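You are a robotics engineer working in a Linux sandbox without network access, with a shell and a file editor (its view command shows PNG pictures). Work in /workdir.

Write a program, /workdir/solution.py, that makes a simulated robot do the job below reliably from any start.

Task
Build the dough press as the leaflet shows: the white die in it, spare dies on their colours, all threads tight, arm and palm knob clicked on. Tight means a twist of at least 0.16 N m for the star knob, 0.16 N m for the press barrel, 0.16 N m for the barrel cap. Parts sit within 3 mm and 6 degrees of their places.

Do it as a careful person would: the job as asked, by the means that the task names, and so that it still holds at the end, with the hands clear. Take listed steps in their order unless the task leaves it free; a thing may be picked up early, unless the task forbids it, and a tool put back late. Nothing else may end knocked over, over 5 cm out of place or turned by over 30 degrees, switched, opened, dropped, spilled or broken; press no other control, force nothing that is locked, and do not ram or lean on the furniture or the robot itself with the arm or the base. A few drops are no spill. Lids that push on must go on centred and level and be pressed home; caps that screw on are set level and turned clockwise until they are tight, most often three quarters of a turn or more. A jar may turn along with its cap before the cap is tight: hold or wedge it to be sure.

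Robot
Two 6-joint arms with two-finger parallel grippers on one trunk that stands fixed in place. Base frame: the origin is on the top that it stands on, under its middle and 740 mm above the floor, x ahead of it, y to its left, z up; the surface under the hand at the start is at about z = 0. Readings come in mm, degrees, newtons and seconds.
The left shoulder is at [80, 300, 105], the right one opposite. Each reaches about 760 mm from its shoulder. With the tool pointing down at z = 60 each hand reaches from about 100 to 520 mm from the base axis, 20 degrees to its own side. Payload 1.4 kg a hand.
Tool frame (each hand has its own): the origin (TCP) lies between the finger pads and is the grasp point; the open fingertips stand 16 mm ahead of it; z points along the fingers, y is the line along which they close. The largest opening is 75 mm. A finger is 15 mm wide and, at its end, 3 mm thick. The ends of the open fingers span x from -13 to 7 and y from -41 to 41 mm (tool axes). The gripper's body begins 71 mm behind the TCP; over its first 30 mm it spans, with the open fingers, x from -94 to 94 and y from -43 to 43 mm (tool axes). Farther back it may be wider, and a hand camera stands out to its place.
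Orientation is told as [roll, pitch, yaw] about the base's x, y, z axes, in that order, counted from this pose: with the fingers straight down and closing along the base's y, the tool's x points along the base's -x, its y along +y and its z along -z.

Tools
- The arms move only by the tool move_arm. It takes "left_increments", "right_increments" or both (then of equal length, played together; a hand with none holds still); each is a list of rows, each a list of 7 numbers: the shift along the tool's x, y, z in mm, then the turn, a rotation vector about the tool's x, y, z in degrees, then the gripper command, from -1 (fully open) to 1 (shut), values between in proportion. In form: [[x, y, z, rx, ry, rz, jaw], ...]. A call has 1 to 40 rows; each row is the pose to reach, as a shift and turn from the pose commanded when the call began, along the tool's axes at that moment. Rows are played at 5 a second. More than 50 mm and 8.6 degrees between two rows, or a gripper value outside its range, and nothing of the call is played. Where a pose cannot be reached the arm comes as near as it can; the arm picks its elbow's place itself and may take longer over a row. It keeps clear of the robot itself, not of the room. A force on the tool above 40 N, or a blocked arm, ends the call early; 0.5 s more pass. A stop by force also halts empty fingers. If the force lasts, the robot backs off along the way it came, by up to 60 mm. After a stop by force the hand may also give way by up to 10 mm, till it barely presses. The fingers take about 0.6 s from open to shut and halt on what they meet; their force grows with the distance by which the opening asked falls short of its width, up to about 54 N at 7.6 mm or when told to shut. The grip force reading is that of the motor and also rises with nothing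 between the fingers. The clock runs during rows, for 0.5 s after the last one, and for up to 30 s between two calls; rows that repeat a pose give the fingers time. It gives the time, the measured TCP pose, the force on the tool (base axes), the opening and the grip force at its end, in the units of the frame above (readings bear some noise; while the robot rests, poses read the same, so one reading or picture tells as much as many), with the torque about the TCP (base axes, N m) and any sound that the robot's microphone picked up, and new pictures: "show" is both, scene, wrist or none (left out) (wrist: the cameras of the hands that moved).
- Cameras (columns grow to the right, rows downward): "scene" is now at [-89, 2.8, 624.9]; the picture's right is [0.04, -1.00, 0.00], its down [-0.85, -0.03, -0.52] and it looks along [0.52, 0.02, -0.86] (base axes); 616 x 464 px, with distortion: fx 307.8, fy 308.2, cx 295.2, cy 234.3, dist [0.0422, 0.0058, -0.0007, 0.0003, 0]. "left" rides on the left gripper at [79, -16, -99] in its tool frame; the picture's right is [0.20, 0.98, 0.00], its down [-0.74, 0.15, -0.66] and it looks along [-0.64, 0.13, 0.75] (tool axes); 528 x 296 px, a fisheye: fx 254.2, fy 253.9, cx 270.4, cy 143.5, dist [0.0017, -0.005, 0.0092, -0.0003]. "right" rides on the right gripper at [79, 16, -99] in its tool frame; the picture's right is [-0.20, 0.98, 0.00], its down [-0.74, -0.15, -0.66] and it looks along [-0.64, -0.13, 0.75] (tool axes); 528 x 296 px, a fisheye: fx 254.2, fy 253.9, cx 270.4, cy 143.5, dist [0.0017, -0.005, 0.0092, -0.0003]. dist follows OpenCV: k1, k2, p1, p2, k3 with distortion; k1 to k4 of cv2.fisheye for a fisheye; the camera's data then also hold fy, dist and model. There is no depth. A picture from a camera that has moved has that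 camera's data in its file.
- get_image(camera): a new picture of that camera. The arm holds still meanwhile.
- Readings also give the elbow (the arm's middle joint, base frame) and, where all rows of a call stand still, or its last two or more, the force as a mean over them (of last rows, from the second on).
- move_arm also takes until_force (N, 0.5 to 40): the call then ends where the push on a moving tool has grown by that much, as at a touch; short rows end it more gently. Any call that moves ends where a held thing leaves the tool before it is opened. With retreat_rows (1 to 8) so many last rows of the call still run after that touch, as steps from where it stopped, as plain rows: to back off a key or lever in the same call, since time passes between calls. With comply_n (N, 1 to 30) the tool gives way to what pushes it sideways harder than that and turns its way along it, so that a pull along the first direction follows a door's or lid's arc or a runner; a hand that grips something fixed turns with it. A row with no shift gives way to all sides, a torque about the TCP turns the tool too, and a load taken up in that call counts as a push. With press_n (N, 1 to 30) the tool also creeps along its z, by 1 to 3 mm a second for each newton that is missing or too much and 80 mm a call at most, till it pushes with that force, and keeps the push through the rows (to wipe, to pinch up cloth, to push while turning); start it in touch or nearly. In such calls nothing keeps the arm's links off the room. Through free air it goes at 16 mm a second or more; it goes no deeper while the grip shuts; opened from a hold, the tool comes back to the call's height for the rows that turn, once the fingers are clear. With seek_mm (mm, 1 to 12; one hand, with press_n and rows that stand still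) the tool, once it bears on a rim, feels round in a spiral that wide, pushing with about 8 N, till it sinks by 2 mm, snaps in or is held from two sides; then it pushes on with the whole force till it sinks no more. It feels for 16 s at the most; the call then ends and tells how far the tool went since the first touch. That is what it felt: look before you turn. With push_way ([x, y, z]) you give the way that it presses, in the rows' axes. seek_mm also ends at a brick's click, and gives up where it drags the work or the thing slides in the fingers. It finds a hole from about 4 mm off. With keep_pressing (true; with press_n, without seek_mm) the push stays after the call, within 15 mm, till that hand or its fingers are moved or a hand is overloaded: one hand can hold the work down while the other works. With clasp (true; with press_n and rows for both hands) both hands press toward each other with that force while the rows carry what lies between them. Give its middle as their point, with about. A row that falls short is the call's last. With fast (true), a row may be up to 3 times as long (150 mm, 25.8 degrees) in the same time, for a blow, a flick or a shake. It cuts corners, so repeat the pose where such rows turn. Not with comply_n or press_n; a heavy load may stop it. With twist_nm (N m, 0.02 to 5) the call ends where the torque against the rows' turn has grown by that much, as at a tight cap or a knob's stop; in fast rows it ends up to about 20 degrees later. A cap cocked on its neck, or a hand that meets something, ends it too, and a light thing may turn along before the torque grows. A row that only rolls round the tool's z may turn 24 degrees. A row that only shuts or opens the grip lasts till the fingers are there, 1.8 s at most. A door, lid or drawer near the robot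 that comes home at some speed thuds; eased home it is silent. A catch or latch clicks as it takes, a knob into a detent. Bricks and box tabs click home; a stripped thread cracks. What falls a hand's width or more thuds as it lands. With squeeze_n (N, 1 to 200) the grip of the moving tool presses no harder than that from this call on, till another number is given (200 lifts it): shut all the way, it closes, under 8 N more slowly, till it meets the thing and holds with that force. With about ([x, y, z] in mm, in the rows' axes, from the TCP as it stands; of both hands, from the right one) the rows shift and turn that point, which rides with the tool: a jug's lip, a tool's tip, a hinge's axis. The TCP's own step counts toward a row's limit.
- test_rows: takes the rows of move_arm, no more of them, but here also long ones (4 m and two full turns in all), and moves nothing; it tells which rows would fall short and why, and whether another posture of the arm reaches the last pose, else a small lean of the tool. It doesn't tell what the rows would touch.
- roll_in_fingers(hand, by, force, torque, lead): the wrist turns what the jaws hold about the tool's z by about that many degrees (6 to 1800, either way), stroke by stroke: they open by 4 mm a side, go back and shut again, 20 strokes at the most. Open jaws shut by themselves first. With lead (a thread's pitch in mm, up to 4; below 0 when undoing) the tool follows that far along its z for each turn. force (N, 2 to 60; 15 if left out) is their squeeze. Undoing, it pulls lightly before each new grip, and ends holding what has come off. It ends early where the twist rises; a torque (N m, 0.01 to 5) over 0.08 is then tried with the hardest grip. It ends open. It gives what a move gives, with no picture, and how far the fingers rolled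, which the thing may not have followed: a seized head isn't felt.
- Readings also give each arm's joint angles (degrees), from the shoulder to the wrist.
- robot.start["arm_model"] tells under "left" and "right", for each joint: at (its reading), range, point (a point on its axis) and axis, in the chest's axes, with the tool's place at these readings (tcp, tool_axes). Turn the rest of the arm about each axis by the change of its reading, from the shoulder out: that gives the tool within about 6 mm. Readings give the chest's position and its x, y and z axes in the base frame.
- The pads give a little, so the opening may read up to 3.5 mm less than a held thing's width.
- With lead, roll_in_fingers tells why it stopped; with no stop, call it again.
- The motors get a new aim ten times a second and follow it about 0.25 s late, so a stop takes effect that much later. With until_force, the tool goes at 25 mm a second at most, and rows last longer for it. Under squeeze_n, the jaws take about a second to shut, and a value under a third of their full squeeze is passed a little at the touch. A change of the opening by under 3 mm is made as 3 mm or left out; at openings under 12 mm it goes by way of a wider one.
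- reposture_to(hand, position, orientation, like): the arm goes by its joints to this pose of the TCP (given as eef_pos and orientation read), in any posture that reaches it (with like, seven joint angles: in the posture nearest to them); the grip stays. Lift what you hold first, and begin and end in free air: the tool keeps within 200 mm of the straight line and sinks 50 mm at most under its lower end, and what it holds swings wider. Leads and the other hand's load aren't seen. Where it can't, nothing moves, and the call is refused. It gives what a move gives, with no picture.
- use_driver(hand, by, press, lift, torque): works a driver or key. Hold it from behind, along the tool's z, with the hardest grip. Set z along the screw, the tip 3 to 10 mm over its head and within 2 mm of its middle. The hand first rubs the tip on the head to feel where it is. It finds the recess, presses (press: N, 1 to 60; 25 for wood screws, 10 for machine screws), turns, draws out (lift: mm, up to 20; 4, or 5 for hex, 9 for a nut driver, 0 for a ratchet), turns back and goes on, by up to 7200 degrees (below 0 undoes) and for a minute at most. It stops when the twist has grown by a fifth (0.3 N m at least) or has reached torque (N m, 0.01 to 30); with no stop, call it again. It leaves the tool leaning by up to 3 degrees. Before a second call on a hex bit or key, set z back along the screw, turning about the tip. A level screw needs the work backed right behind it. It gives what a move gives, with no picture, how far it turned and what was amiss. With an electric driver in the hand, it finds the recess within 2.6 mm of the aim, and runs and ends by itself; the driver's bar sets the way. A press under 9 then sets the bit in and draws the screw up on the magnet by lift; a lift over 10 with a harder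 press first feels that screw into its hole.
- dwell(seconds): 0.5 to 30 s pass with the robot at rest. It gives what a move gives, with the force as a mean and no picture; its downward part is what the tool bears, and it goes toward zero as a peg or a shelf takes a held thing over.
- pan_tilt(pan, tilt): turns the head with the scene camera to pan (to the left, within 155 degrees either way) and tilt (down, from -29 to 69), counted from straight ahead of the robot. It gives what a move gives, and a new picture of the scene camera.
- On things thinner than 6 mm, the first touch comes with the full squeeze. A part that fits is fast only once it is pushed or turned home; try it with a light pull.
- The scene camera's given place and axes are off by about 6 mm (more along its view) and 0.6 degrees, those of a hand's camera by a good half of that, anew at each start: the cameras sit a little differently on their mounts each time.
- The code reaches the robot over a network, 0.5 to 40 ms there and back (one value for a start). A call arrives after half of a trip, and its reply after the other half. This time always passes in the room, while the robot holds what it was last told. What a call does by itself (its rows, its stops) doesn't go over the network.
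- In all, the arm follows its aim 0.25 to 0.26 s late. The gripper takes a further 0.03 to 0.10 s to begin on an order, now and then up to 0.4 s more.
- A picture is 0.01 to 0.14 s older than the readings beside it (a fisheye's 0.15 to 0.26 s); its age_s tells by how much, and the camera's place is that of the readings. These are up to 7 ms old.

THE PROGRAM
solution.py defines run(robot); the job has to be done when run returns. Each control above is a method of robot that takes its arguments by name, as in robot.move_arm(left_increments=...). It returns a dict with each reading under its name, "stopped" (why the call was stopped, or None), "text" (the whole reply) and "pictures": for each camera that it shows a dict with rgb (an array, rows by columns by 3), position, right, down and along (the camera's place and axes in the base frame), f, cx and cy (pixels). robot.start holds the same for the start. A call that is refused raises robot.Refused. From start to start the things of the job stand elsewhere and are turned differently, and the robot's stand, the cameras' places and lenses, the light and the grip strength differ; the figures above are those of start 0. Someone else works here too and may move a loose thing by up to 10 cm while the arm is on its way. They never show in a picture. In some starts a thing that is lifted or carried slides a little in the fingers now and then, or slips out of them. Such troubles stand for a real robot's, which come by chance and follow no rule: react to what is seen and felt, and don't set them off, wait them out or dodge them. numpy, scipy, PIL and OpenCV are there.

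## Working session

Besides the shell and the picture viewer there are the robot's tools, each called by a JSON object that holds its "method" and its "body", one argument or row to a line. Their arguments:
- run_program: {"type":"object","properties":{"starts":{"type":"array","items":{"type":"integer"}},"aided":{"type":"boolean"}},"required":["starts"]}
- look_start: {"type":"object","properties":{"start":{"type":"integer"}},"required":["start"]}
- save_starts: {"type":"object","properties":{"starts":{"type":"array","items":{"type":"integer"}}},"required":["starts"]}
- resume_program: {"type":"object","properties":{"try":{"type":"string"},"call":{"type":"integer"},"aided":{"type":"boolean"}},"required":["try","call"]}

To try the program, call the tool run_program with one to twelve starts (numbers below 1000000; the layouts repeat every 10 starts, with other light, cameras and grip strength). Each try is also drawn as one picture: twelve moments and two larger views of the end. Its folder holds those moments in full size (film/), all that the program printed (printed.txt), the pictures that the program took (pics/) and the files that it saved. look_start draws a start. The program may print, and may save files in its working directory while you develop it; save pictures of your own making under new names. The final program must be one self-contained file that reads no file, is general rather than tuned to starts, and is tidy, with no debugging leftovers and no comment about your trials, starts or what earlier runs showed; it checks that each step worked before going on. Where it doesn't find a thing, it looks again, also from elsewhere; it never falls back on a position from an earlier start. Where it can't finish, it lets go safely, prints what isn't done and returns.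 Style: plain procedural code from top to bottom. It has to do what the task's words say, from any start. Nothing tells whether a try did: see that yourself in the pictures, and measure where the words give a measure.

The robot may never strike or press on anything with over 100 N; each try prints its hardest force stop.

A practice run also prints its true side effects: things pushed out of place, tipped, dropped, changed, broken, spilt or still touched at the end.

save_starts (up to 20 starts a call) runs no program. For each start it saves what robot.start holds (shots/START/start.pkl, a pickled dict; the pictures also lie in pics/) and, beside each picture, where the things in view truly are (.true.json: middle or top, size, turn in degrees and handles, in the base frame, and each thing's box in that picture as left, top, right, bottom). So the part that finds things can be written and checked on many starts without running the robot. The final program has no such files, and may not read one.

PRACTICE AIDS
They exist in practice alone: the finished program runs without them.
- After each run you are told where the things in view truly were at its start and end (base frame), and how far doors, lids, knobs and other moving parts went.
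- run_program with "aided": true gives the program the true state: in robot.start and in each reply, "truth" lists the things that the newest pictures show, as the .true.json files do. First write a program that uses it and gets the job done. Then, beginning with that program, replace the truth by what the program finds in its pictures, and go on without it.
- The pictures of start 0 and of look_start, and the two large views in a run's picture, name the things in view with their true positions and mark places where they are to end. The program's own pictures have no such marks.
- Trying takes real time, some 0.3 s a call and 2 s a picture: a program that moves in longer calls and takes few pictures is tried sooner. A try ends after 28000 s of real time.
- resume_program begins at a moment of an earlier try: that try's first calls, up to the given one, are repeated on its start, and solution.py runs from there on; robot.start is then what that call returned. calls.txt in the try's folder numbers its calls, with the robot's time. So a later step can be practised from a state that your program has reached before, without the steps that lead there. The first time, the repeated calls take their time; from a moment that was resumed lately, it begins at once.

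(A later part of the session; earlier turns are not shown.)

View /tmp/c.png

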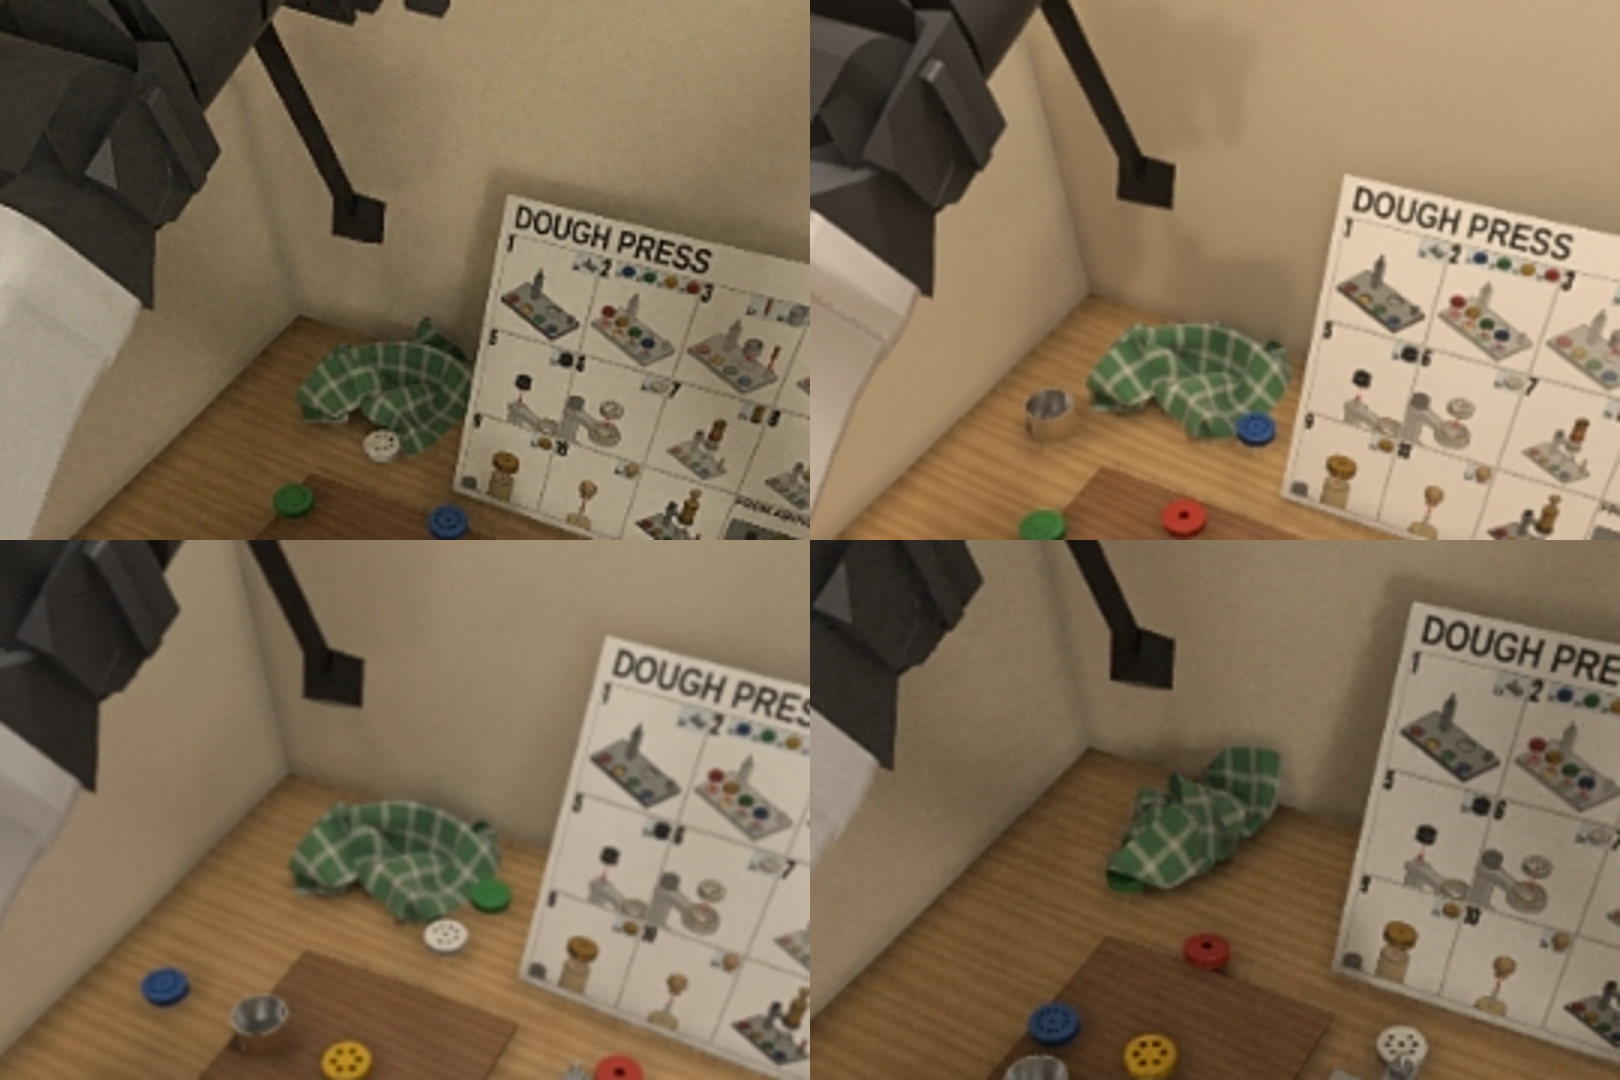

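```bash
cd /workdir/runs; awk '/^\[25[2-9] |^\[26[0-9] |^\[27[0-5] |^\[29[0-9] |^\[30[0-3] |^\[31[0-8] /' 021_start210/log.txt | cut -c1-215 | sed 's/{.fast.: False}//'
```

```text
[252 388s]    move r 1 {'fast': False, 'squeeze_n': 22} [269.1 150.9 132.7] e [ 62.  34.  58.  57.  74. -21.] F [1.3, -0.5, 3.1] [-0.07, 0.18, 0.02] op 35.0 
[253 392s]    move r 15 {'fast': False, 'twist_nm': 0.3} [262.  154.  131.6] e [ 70.  48.  34.  80. 115.  60.] F [-1.4, -12.8, -4.5] [0.13, -0.05, 0.13] op 35.0 
[253 392s]       swing -80 short -0.6 [ 1.6 -1.5  4.6] h 5.8 tq [0.13, -0.05, 0.13] grip 22.4 
[254 393s]    move r 1 {'fast': False, 'squeeze_n': 200} [261.9 154.4 131.4] e [ 71.  48.  33.  80. 115.  60.] F [0.4, -1.9, 1.2] [-0.06, -0.06, 0.0] op 56.0 
[255 396s]    move r 11 {'fast': True} [270.3 151.9 133.9] e [ 61.  47.  35.  79.  62. -52.] F [-7.8, -9.1, -5.7] [0.03, -0.09, -0.05] op 56.0 
[256 397s]    move r 4  [269.4 152.7 131.3] e [ 61.  48.  34.  80.  63. -53.] F [-8.0, -9.9, -5.4] [0.07, 0.09, -0.02] op 56.0 
[257 398s]    move r 3  [273.  152.3 131.5] e [ 60.  49.  32.  81.  63. -53.] F [0.0, 0.2, 1.0] [0.04, 0.01, 0.08] op 56.0 
[258 399s]    move r 1  [271.1 152.6 125. ] e [ 61.  49.  33.  80.  63. -53.] F [5.4, 7.0, 4.2] [-0.06, -0.02, 0.02] op 56.0 
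[259 401s]    move r 1 {'fast': False, 'squeeze_n': 22} [271.9 153.8 122.9] e [ 60.  48.  35.  79.  63. -53.] F [-0.5, 0.7, -1.6] [0.2, -0.18, -0.02] op 34.7 
[260 407s]    move r 20 {'fast': False, 'twist_nm': 0.3} [264.3 154.6 123.4] e [ 70.  50.  31.  81. 113.  59.] F [-1.9, -12.0, -8.2] [0.07, 0.13, 0.11] op 34.6 
[260 407s]       swing -110 short -0.6 [ 3.6 -1.  -6.3] h 5.5 tq [0.07, 0.13, 0.11] grip 17.6 
[261 408s]    move r 1 {'fast': False, 'squeeze_n': 200} [261.2 154.9 124.4] e [ 70.  50.  31.  81. 113.  59.] F [-1.7, -8.1, -2.9] [0.06, 0.02, 0.1] op 56.5 
[262 411s]    move r 11 {'fast': True} [272.6 151.3 134.9] e [ 61.  47.  35.  79.  63. -53.] F [-7.8, -11.1, -5.9] [-0.02, -0.03, -0.06] op 56.5 
[263 412s]    move r 3  [273.  151.7 130.3] e [ 60.  48.  34.  80.  63. -54.] F [-5.5, -6.3, -3.2] [0.03, 0.04, -0.06] op 56.5 
[264 413s]    move r 3  [269.4 153.1 130.6] e [ 61.  48.  33.  80.  63. -53.] F [0.6, -0.3, 1.5] [0.04, 0.04, 0.03] op 56.5 
[265 414s]    move r 1  [270.4 152.8 130.7] e [ 61.  48.  33.  80.  63. -53.] F [0.6, 0.8, 1.2] [-0.08, -0.04, 0.03] op 56.5 
[266 416s]    move r 1 {'fast': False, 'squeeze_n': 22} [271.  153.9 122.8] e [ 61.  48.  35.  79.  63. -53.] F [1.5, 3.5, 0.3] [-0.05, 0.07, 0.01] op 35.0 
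[267 422s]    move r 20 {'fast': False, 'twist_nm': 0.3} [264.1 153.8 123.4] e [ 70.  50.  31.  81. 113.  59.] F [-2.4, -12.9, -9.5] [0.14, 0.04, 0.11] op 35.0 
[267 422s]       swing -110 short -0.1 [ 3.  -1.7 -6.2] h 5.1 tq [0.14, 0.04, 0.11] grip 20.4 
[268 423s]    move r 1 {'fast': False, 'squeeze_n': 200} [264.8 154.4 129.6] e [ 70.  50.  29.  82. 114.  59.] F [-1.2, -8.5, -3.2] [0.08, 0.03, 0.07] op 56.0 
[269 425s]    move r 11 {'fast': True} [272.8 151.2 133.5] e [ 61.  47.  35.  79.  63. -53.] F [-8.2, -10.0, -4.7] [0.04, -0.1, -0.02] op 56.0 
[270 426s]    move r 3  [271.3 151.3 130. ] e [ 60.  48.  34.  80.  63. -54.] F [-6.7, -10.2, -5.3] [0.05, 0.0, -0.03] op 56.0 
[271 428s]    move r 3  [271.5 150.8 130.2] e [ 60.  48.  34.  80.  63. -53.] F [-6.9, -9.0, -3.1] [0.09, -0.03, 0.07] op 56.0 
[272 428s]    move r 1  [270.5 151.7 127.9] e [ 60.  48.  35.  80.  63. -53.] F [3.9, 5.4, 4.3] [-0.06, 0.02, 0.02] op 56.0 
[273 430s]    move r 1 {'fast': False, 'squeeze_n': 22} [272.2 153.9 122.9] e [ 60.  48.  36.  78.  63. -53.] F [3.2, 3.3, 1.3] [-0.04, -0.02, -0.01] op 35.2 
[274 436s]    move r 20 {'fast': False, 'twist_nm': 0.3} [264.3 154.1 123.6] e [ 70.  50.  31.  81. 113.  59.] F [-0.2, -5.3, -5.3] [0.1, 0.09, 0.11] op 35.0 
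[274 436s]       swing -110 short 0.0 [ 2.5 -1.4 -6.1] h 4.7 tq [0.1, 0.09, 0.11] grip 19.6 
[275 437s]    move r 1 {'fast': False, 'squeeze_n': 200} [265.3 153.5 123.3] e [ 70.  50.  30.  82. 114.  59.] F [3.6, 8.3, 3.7] [-0.06, 0.08, 0.11] op 56.2 
[290 467s]    move r 11 {'fast': True} [274.6 151.  132.4] e [ 61.  46.  37.  78.  63. -53.] F [-7.8, -10.1, -6.0] [0.02, -0.07, -0.07] op 56.2 
[291 469s]    move r 4  [271.7 151.5 130.4] e [ 60.  47.  36.  79.  63. -54.] F [-7.2, -11.5, -6.1] [-0.01, -0.09, -0.1] op 56.2 
[292 470s]    move r 3  [271.7 152.1 130.2] e [ 60.  47.  35.  79.  63. -53.] F [-1.5, -0.6, 0.4] [-0.04, -0.12, 0.0] op 56.2 
[293 471s]    move r 1  [271.5 152.1 127.3] e [ 60.  47.  35.  79.  63. -53.] F [2.7, 4.8, 3.7] [-0.07, 0.04, 0.03] op 56.2 
[294 472s]    move r 1 {'fast': False, 'squeeze_n': 22} [272.7 153.6 123.3] e [ 60.  47.  36.  78.  63. -53.] F [5.9, 9.1, 5.5] [-0.09, -0.04, -0.03] op 35.0 
[295 477s]    move r 20 {'fast': False, 'twist_nm': 0.3} [264.3 154.2 123.3] e [ 70.  50.  31.  81. 113.  59.] F [-0.2, -8.9, -6.8] [0.17, 0.08, 0.13] op 35.0 
[295 477s]       swing -110 short -0.2 [ 2.3 -1.3 -6.4] h 3.6 tq [0.17, 0.08, 0.13] grip 19.6 
[296 478s]    move r 1 {'fast': False, 'squeeze_n': 200} [264.7 153.8 124. ] e [ 70.  50.  31.  81. 114.  59.] F [-1.4, -7.7, -4.0] [0.04, 0.07, 0.06] op 56.2 
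[297 481s]    move r 11 {'fast': True} [277.3 151.1 131.3] e [ 61.  46.  36.  78.  63. -53.] F [-3.7, -4.4, -2.6] [-0.02, -0.04, -0.1] op 56.2 
[298 482s]    move r 3  [271.7 153.2 130.1] e [ 60.  47.  35.  79.  63. -54.] F [-8.2, -10.4, -5.3] [-0.01, -0.07, -0.06] op 56.2 
[299 483s]    move r 3  [272.5 151.6 129.2] e [ 60.  48.  34.  80.  63. -54.] F [-1.2, -1.5, 0.1] [0.02, 0.02, 0.04] op 56.2 
[300 484s]    move r 1  [271.8 151.5 125. ] e [ 60.  48.  35.  80.  63. -54.] F [2.8, 4.1, 2.6] [-0.08, 0.01, 0.04] op 56.2 
[301 486s]    move r 1 {'fast': False, 'squeeze_n': 22} [272.7 153.3 125.2] e [ 60.  48.  35.  79.  63. -54.] F [2.4, 4.7, 3.0] [-0.12, 0.04, 0.03] op 34.4 
[302 490s]    move r 20 {'fast': False, 'twist_nm': 0.3} [263.9 153.9 125.1] e [ 70.  49.  32.  81. 113.  59.] F [-1.7, -9.3, -6.4] [0.01, 0.18, 0.15] op 34.4 
[302 490s]       swing -110 short 0.0 [ 2.  -1.6 -4.6] h 3.2 tq [0.01, 0.18, 0.15] grip 22.2 
[303 491s]    move r 1 {'fast': False, 'squeeze_n': 200} [266.1 153.1 125.9] e [ 70.  49.  31.  81. 114.  59.] F [0.9, 1.1, 1.0] [0.01, 0.08, 0.06] op 56.3 
[310 505s]    move r 1 {'fast': False, 'squeeze_n': 200} [266.9 153.5 123.6] e [ 70.  50.  31.  81. 114.  59.] F [3.1, 5.1, 1.1] [-0.02, 0.1, 0.09] op 56.2 
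[311 508s]    move r 11 {'fast': True} [275.5 151.8 132.3] e [ 61.  47.  36.  78.  63. -53.] F [-2.3, -3.4, -1.2] [0.0, -0.04, -0.08] op 56.2 
[312 509s]    move r 3  [272.4 152.7 128.9] e [ 60.  48.  34.  80.  63. -54.] F [-2.7, -2.3, -0.9] [-0.05, -0.04, -0.11] op 56.2 
[313 510s]    move r 2  [268.  148.4 119. ] e [ 61.  48.  35.  80.  63. -54.] F [7.5, 10.7, 4.7] [-0.04, 0.06, 0.08] op 56.2 
[314 511s]    move r 1  [268.  148.4 118.3] e [ 61.  48.  36.  80.  63. -54.] F [3.0, 5.2, 4.0] [-0.03, 0.0, 0.03] op 56.2 
[315 512s]    move r 1 {'fast': False, 'squeeze_n': 22} [271.  150.5 120. ] e [ 61.  48.  36.  79.  63. -53.] F [4.2, 6.7, 5.3] [-0.06, -0.06, -0.15] op 39.4 
[316 515s]    move r 19 {'fast': False, 'twist_nm': 0.3} [268.7 151.6 122.1] e [65. 34. 60. 54. 89.  2.] F [-1.5, -2.9, -0.3] [0.18, 0.21, -0.14] op 34.6 stopped in row 11 (right hand): the torque grew by the amount
[316 515s]       swing -110 short 55.3 [ 4.4 -0.1 -7.4] h 2.4 tq [0.18, 0.21, -0.14] grip 19.8 STOP
[317 516s]    repo r 0  [270.6 150.4 122. ] e [65. 34. 61. 54. 88.  1.] F [0.2, 1.1, 0.1] [-0.1, -0.1, 0.14] op 34.4 
[318 517s]    move r 1 {'fast': False, 'squeeze_n': 200} [270.6 150.3 122. ] e [65. 34. 61. 54. 88.  2.] F [0.0, 0.1, -0.2] [0.0, -0.03, 0.14] op 33.9 
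```

```bash
cd /workdir; ls; ls dev | head -80; wc -l src/*.py
```

```text
dev
pics
runs
shots
solution.py
src
start0
truth_tab.py
an3.py
an3_005_start15.pkl
an3_005_start3.pkl
an4.py
base.py
build.py
c1.py
c2.py
c3.py
c4.py
c5.py
crop.py
data.py
ds.py
e1.py
e2.py
e3.py
e4.py
ed.py
f1.py
geo1.py
geo2.py
geo3.py
geo4.py
geo5.py
hb.py
hooks.py
lib.py
mont.py
nap.py
parts.py
s1.py
s2.py
s3.py
sim.py
src_019
stand_fit.pkl
t1.py
t10.py
t11.py
t12.py
t13.py
t14.py
t15.py
t16.py
t2.py
t3.py
t4.py
t5.py
t6.py
t7.py
t8.py
t9.py
vis.py
x1.py
x2.py
x3.py
x4.py
x5.py
x6.py
zm.py
zn.py
zoom.py
  129 src/10_geometry.py
  160 src/20_shapes.py
  171 src/30_vision.py
  160 src/40_belief.py
   71 src/45_look.py
  251 src/47_find.py
  112 src/50_room.py
  135 src/55_motion.py
  161 src/60_plan.py
  114 src/65_seek.py
  263 src/70_handle.py
  120 src/80_run.py
 1847 total
```

```bash
cd /workdir; cat src/10_geometry.py src/20_shapes.py
```

```text
"""Builds the dough press: the left hand assembles, the right hand passes parts over.

Lengths are in mm, angles in degrees, poses are 4 x 4 matrices in the base frame.
"""
import itertools

import cv2
import numpy as np
from numpy.linalg import inv, norm
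from scipy.spatial import ConvexHull, cKDTree
from scipy.spatial.transform import Rotation

JOB = {}


# ---------------------------------------------------------------- poses

def shift(x=0.0, y=0.0, z=0.0):
    x, y, z = np.broadcast_arrays(x, y, z)
    T = np.tile(np.eye(4), x.shape + (1, 1))
    T[..., 0, 3], T[..., 1, 3], T[..., 2, 3] = x, y, z
    return T


def turn(axis, degrees):
    i = ('xyz'.index(axis) + 1) % 3
    j = (i + 1) % 3
    a = np.radians(degrees)
    T = np.tile(np.eye(4), np.shape(a) + (1, 1))
    T[..., i, i] = T[..., j, j] = np.cos(a)
    T[..., j, i], T[..., i, j] = np.sin(a), -np.sin(a)
    return T


def apply(T, points):
    return points @ np.swapaxes(T[..., :3, :3], -1, -2) + T[..., None, :3, 3]


def unit(v):
    return v / np.maximum(norm(v, axis=-1, keepdims=True), 1e-9)


def angle(y, x):
    return np.degrees(np.arctan2(y, x))


def twist(v):
    """The pose given by a shift and a rotation vector."""
    v = np.asarray(v, float)
    T = shift(v[..., 0], v[..., 1], v[..., 2])
    T[..., :3, :3] = Rotation.from_rotvec(v[..., 3:], degrees=True).as_matrix()
    return T


def untwist(T):
    return np.concatenate([T[..., :3, 3], Rotation.from_matrix(T[..., :3, :3]).as_rotvec(degrees=True)], -1)


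def adjoint(T):
    """Carries a small twist in the frame T over to the frame that T is given in."""
    A = np.zeros((6, 6))
    A[:3, :3] = A[3:, 3:] = T[:3, :3]
    A[:3, 3:] = np.radians(np.cross(T[:3, 3], T[:3, :3].T).T)
    return A


def spread(mm, degrees):
    return np.diag(np.r_[np.broadcast_to(mm, 3), np.broadcast_to(degrees, 3)] ** 2.0)


def lean(T):
    """The angle between a pose's z axis and the vertical."""
    return angle(np.hypot(T[..., 0, 2], T[..., 1, 2]), T[..., 2, 2])


DOWN = np.diag([-1.0, 1.0, -1.0, 1.0])


# ---------------------------------------------------------------- arm kinematics

SIDE = {'left': 1.0, 'right': -1.0}
SHOULDER, UPPER_ARM, FOREARM, FOREARM_RISE, WRIST, PALM, FINGER_OFFSET = 20.0, 264.0, 245.0, 60.0, 74.0, 166.1, 44.3
LOWEST = np.array([-95.0, -60.0, 26.0, -80.0, 15.0, -112.0])
HIGHEST = np.array([125.0, 105.0, 165.0, 83.0, 165.0, 112.0])


def link_frames(hand, q):
    """The frames of the six joints and of the tool."""
    s, q = SIDE[hand], np.asarray(q, float)
    steps = (shift(60, 300 * s, 105) @ turn('z', -s * q[..., 0]), shift(SHOULDER) @ turn('y', q[..., 1]),
             shift(z=UPPER_ARM) @ turn('y', q[..., 2]), shift(-FOREARM_RISE, 0, FOREARM) @ turn('y', q[..., 3]),
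             shift(z=WRIST) @ turn('x', s * (90 - q[..., 4])), turn('z', -s * q[..., 5]), shift(FINGER_OFFSET, 0, PALM))
    return list(itertools.accumulate(steps, np.matmul))


def forward(hand, q):
    return link_frames(hand, q)[-1]


def inverse(hand, T):
    """Joint angles for tool poses; the elbow comes out straight where a pose is too far."""
    s = SIDE[hand]
    T = shift(-60, -300 * s, -105) @ T @ shift(-FINGER_OFFSET, 0, -PALM)
    swing = angle(T[..., 1, 3], T[..., 0, 3])
    T = shift(-SHOULDER) @ turn('z', -swing) @ T
    pitch = angle(T[..., 0, 2], T[..., 2, 2]) % 360
    aside = -np.degrees(np.arcsin(np.clip(T[..., 1, 2], -1, 1)))
    rest = turn('x', -aside) @ turn('y', -pitch) @ T
    x = T[..., 0, 3] - WRIST * np.sin(np.radians(pitch))
    z = T[..., 2, 3] - WRIST * np.cos(np.radians(pitch))
    length = np.hypot(FOREARM, FOREARM_RISE)
    bend = np.arccos(np.clip((x * x + z * z - UPPER_ARM ** 2 - length ** 2) / (2 * UPPER_ARM * length), -1, 1))
    upper = angle(x, z) - angle(length * np.sin(bend), UPPER_ARM + length * np.cos(bend))
    elbow = np.degrees(bend) + angle(FOREARM_RISE, FOREARM)
    return np.stack([-s * swing, upper, elbow, pitch - upper - elbow, 90 - s * aside,
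                     -s * angle(rest[..., 1, 0], rest[..., 0, 0])], -1)


def joint_twists(hand, q):
    """The tool's twist in the base frame per degree of each joint, and each joint's lever to the hand's weight."""
    frames = link_frames(hand, q)
    s = SIDE[hand]
    axes = np.array([F[:3, k] * sign for F, k, sign in zip(frames, (2, 1, 1, 1, 0, 2), (-s, 1, 1, 1, -s, -s))])
    points = np.array([F[:3, 3] for F in frames[:6]])
    weight = apply(frames[-1], np.array([[-20.0, 0, -85]]))
    levers = (axes * np.cross(weight - points, [0, 0, -0.001])).sum(1)
    return np.c_[np.radians(np.cross(points, axes)), axes].T, levers


# ---------------------------------------------------------------- shapes
# A shape has edges (point, direction, radius of rounding, weight) to match with pictures, and convex solids
# (sign, planes, cylinder) that hide things and are in the way.

def ring(r, z, x=0.0, y=0.0, weight=1.0):
    a = np.linspace(0, 2 * np.pi, int(max(12, 2.2 * r)), endpoint=False)
    c, s, o = np.cos(a), np.sin(a), np.zeros_like(a)
    return np.c_[x + r * c, y + r * s, z + o, -s, c, o, o, o + weight]


def line(p, q, weight=1.0, radius=0.0, gap=3.0):
    p, q = np.array(p, float), np.array(q, float)
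    n = int(max(2, norm(q - p) / gap))
    along = (np.arange(n)[:, None] + 0.5) / n
    return np.c_[p + along * (q - p), np.tile(unit(q - p), (n, 1)), np.full(n, radius), np.full(n, weight)]


def flanks(r, z0, z1, x=0.0, y=0.0, weight=1.0):
    return np.vstack([line((x, y, z0), (x, y, z1), weight, k) for k in (r, -r)])


def corners(a, b, x=0.0, y=0.0):
    return [(x + a, y + b), (x - a, y + b), (x - a, y - b), (x + a, y - b)]


def outline(points, z, weight=1.0, gap=3.0):
    return np.vstack([line((*points[k - 1], z), (*points[k], z), weight, gap=gap) for k in range(len(points))])


def uprights(points, z0, z1, weight=1.0):
    return np.vstack([line((*p, z0), (*p, z1), weight) for p in points])


def drum(r, z0, z1, x=0.0, y=0.0, sign=1):
    return sign, np.array([[0, 0, 1, -z1], [0, 0, -1, z0]], float), (x, y, r)


def hull(points, sign=1):
    return sign, np.unique(ConvexHull(points).equations.round(6), axis=0), None


def prism(points, z0, z1, sign=1):
    return hull([(*p, z) for p in points for z in (z0, z1)], sign)


def shape(edges, solids):
    edges = np.vstack(edges)
    middle = (edges[:, :3].min(0) + edges[:, :3].max(0)) / 2
    size = (norm(edges[:, :3] - middle, axis=1) + abs(edges[:, 6])).max()
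    return {'edges': edges, 'solids': solids, 'middle': middle, 'size': size, 'hides itself': True}


def distance(solids, points):
    """How far points lie outside the solids; below 0 inside."""
    out = np.full(points.shape[:-1], np.inf)
    for sign, planes, cylinder in solids:
        d = (points @ planes[:, :3].T + planes[:, 3]).max(-1)
        if cylinder:
            d = np.maximum(d, np.hypot(points[..., 0] - cylinder[0], points[..., 1] - cylinder[1]) - cylinder[2])
        out = np.minimum(out, d) if sign > 0 else np.maximum(out, -d)
    return out


def blocked(solids, points, eye, grown):
    """Which points the solids, grown by so much, hide from the eye."""
    way = unit(eye - points)
    probes = []
    for sign, planes, cylinder in solids:
        if sign < 0:
            continue
        slope = way @ planes[:, :3].T + 1e-9
        t = -(points @ planes[:, :3].T + planes[:, 3] - grown) / slope
        near, far = np.where(slope < 0, t, 0.6).max(1), np.where(slope > 0, t, np.inf).min(1)
        if cylinder:
            p, d = points[:, :2] - cylinder[:2], way[:, :2]
            a, b = (d * d).sum(1) + 1e-9, (p * d).sum(1)
            root = np.sqrt(np.maximum(b * b - a * ((p * p).sum(1) - (cylinder[2] + grown) ** 2), 0))
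            near, far = np.maximum(near, (-b - root) / a), np.minimum(far, (root - b) / a)
        probes += [np.maximum(near, 0.6) + 0.1, far - 0.1]
    t = np.clip(np.stack(probes, 1), 0.6, norm(eye - points, axis=1, keepdims=True))
    return (distance(solids, points[:, None] + t[..., None] * way[:, None]) < grown).any(1)


POCKETS = {'red die': -99.0, 'yellow die': -33.0, 'green die': 33.0, 'blue die': 99.0}
POCKET_ROW, POST, PRESS_AXIS, PIN_BLOCK = -42.0, (-60.0, 36.0), (30.0, 36.0), (112.0, 45.0)
PLATE_TOP, POCKET_FLOOR, POST_TOP, TENON_TOP, STUD_TOP, BLOCK_TOP = 16.0, 12.0, 93.5, 105.3, 120.0, 38.0


def stand_shape():
    edges = [outline(corners(134, 74), PLATE_TOP, 0.7, 5), ring(27.1, PLATE_TOP, *PRESS_AXIS),
             ring(2.3, BLOCK_TOP, *PIN_BLOCK), flanks(3.75, TENON_TOP, STUD_TOP - 2, *POST)]
    solids = [prism(corners(134, 74), 0, PLATE_TOP), drum(27.1, POCKET_FLOOR, 30, *PRESS_AXIS, -1)]
    for x in POCKETS.values():
        edges += [ring(16.8, 12.1, x, POCKET_ROW, 2), ring(23.85, PLATE_TOP, x, POCKET_ROW)]
        solids.append(drum(23.85, POCKET_FLOOR, 30, x, POCKET_ROW, -1))
    for place, half, z0, z1 in ((POST, 11.5, PLATE_TOP, POST_TOP), (POST, 6.85, POST_TOP, TENON_TOP),
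                                (PIN_BLOCK, 8.85, PLATE_TOP, BLOCK_TOP)):
        square = corners(half, half, *place)
        edges += [uprights(square, z0, z1), outline(square, z1), outline(square, z0, 0.5)]
        solids.append(prism(square, 0, z1))
    return shape(edges, solids + [drum(3.75, 0, STUD_TOP, *POST)])


def arm_shape():
    block, bar = corners(15.8, 15.8), corners(21.5, 10.8, 37.3)
    edges = [ring(26.8, 19.7, 90), ring(23.4, 19.7, 90), ring(26.8, 11.5, 90), ring(33, 11.5, 90), ring(33, 0, 90, 0, 0.5),
             ring(18.7, 14.8, 90), ring(23.4, 14.8, 90, 0, 0.5), ring(18.7, 0, 90, 0, 0.5), outline(block, 11.5, 1.5),
             outline(block, 0, 0.7), uprights(block, 0, 11.5, 0.5), outline(corners(7.35, 7.35), 11.5, 2, 2.5)]
    edges += [line((15.8, y, z), (59, y, z), weight) for y in (10.8, -10.8) for z, weight in ((11.3, 1.5), (0.5, 0.7))]
    solids = [drum(33, 0, 11.5, 90), drum(26.8, 0, 19.7, 90), prism(block, 0, 11.5), prism(bar, 0.5, 11.3),
              drum(23.4, 14.8, 30, 90, 0, -1), drum(18.7, -1, 30, 90, 0, -1), prism(corners(7.35, 7.35), -1, 30, -1)]
    return shape(edges, solids)


def hand_shape(opening):
    edges, solids = [], [prism(corners(54, 50, -42), -130, -66)]
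    for s in (1, -1):
        tip = [(x, y, 15.1) for x in (6.7, -5.9) for y in (0, 2.7)]
        knee = [(7.4, 7.1, -12.6), (9.3, 0, -12.6), (-26.1, 0, -12.6), (-26.1, 5, -12.6)]
        root = [(9, 30, -50), (14.5, 30, -70), (14.5, 0, -70), (-90, 0, -62), (-90, 26, -62)]
        slider = [(x, y, z) for x in (16, -60) for y in (-30, 30) for z in (-60, -70)]
        ends = [(-5.9, 0, 15), (-34.4, 0, -24), (6.7, 2.7, 15.1), (7.4, 7.1, -12.6), (7.4, 18.6, -40), (6.7, 0, 15.1)]
        tip, knee, root, slider, ends = ((np.array(p) + (0, opening / 2, 0)) * (1, s, 1) for p in (tip, knee, root, slider, ends))
        solids += [hull(np.r_[tip, knee]), hull(np.r_[knee, root]), hull(slider)]
        edges += [line(ends[a], ends[b], gap=2.5) for a, b in ((0, 1), (2, 3), (3, 4), (5, 0), (5, 2))]
    return {**shape(edges, solids), 'size': 400.0, 'hides itself': False}


def leaflet_shape():
    sheet = [(-96, -210, 0), (-96, 210, 0), (38, 210, 265), (38, -210, 265)]
    return shape([line(sheet[k - 1], sheet[k], gap=8) for k in range(4)], [hull(sheet + [(97, -210, 0), (97, 210, 0)])])


STAR = np.array([(16.85 + 1.15 * np.cos(6 * a)) * np.array([np.cos(a), np.sin(a)]) for a in np.radians(np.arange(0, 360, 15))])
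DIE = shape([ring(22.6, 11.1), ring(22.5, 0.5, weight=0.7), flanks(23, 2, 10)], [drum(22.5, 0.5, 11.1)])
BOARD = shape([outline(corners(125, 125), 8, gap=6)], [prism(corners(125, 125), 0, 8)])
SHAPES = {
    'stand': stand_shape(), 'leaflet': leaflet_shape(), 'left board': BOARD, 'right board': BOARD,
    'holder': shape([ring(22, 30), ring(22, 0)], [drum(22, 0, 30)]),
    'red die': DIE, 'yellow die': DIE, 'green die': DIE, 'blue die': DIE, 'white die': DIE,
    'cleaning pin': shape([ring(6.5, 61), ring(6.5, 21.5), flanks(6.5, 21.5, 61), flanks(1.5, 0, 21, weight=0.4)],
                          [drum(6.5, 21.5, 61), drum(1.5, 0, 22)]),
    'drip cup': shape([ring(26, 33.7), ring(23.9, 33.7), ring(26, 1, weight=0.5), ring(23.9, 3, weight=0.4), flanks(26, 1, 33)],
                      [drum(26, 0, 33.7), drum(23.9, 3, 40, sign=-1)]),
    'press arm': arm_shape(),
    'star knob': shape([outline(STAR, 19), outline(STAR, 5, 0.7), ring(3.9, 19), ring(10.5, 0), flanks(10.5, 0, 5)]
                       + [flanks(5, 5, 19, *(lobe * 13 / 18)) for lobe in STAR[::4]], [prism(STAR[::4], 5, 19), drum(10.5, 0, 6)]),
    'barrel': shape([ring(30, 0), ring(27.9, 0, weight=0.5), ring(30, 12), flanks(30, 0, 12), flanks(26.5, 12, 85),
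                     ring(26.5, 85), ring(24.3, 85, weight=0.7)],
                    [drum(30, 0, 12), drum(26.5, 1, 85), drum(24.3, -1, 90, sign=-1), drum(27.9, -1, 8, sign=-1)]),
    'plunger': shape([ring(23, 10), ring(23, 0, weight=0.5), flanks(23, 0, 10), flanks(4.9, 10, 115), ring(4.9, 115), ring(4.9, 10)],
                     [drum(23, 0, 10), drum(4.9, 0, 115)]),
    'barrel cap': shape([ring(30.2, 16), ring(5.45, 16), ring(30.2, 0, weight=0.6), flanks(30.2, 0, 16)],
                        [drum(30, 0, 16), drum(5.45, -1, 20, sign=-1)]),
    'palm knob': shape([ring(20.1, 17.5), ring(20.1, 29), flanks(20.1, 17.5, 29), ring(14.5, 34, weight=0.4), ring(11.7, 0),
                        flanks(11.7, 0, 17.5)], [drum(20, 17.5, 29), drum(17, 18, 31.5), drum(14.5, 18, 34), drum(11.7, 0, 18)]),
}
FLAT = ('left board', 'right board', 'holder')
```

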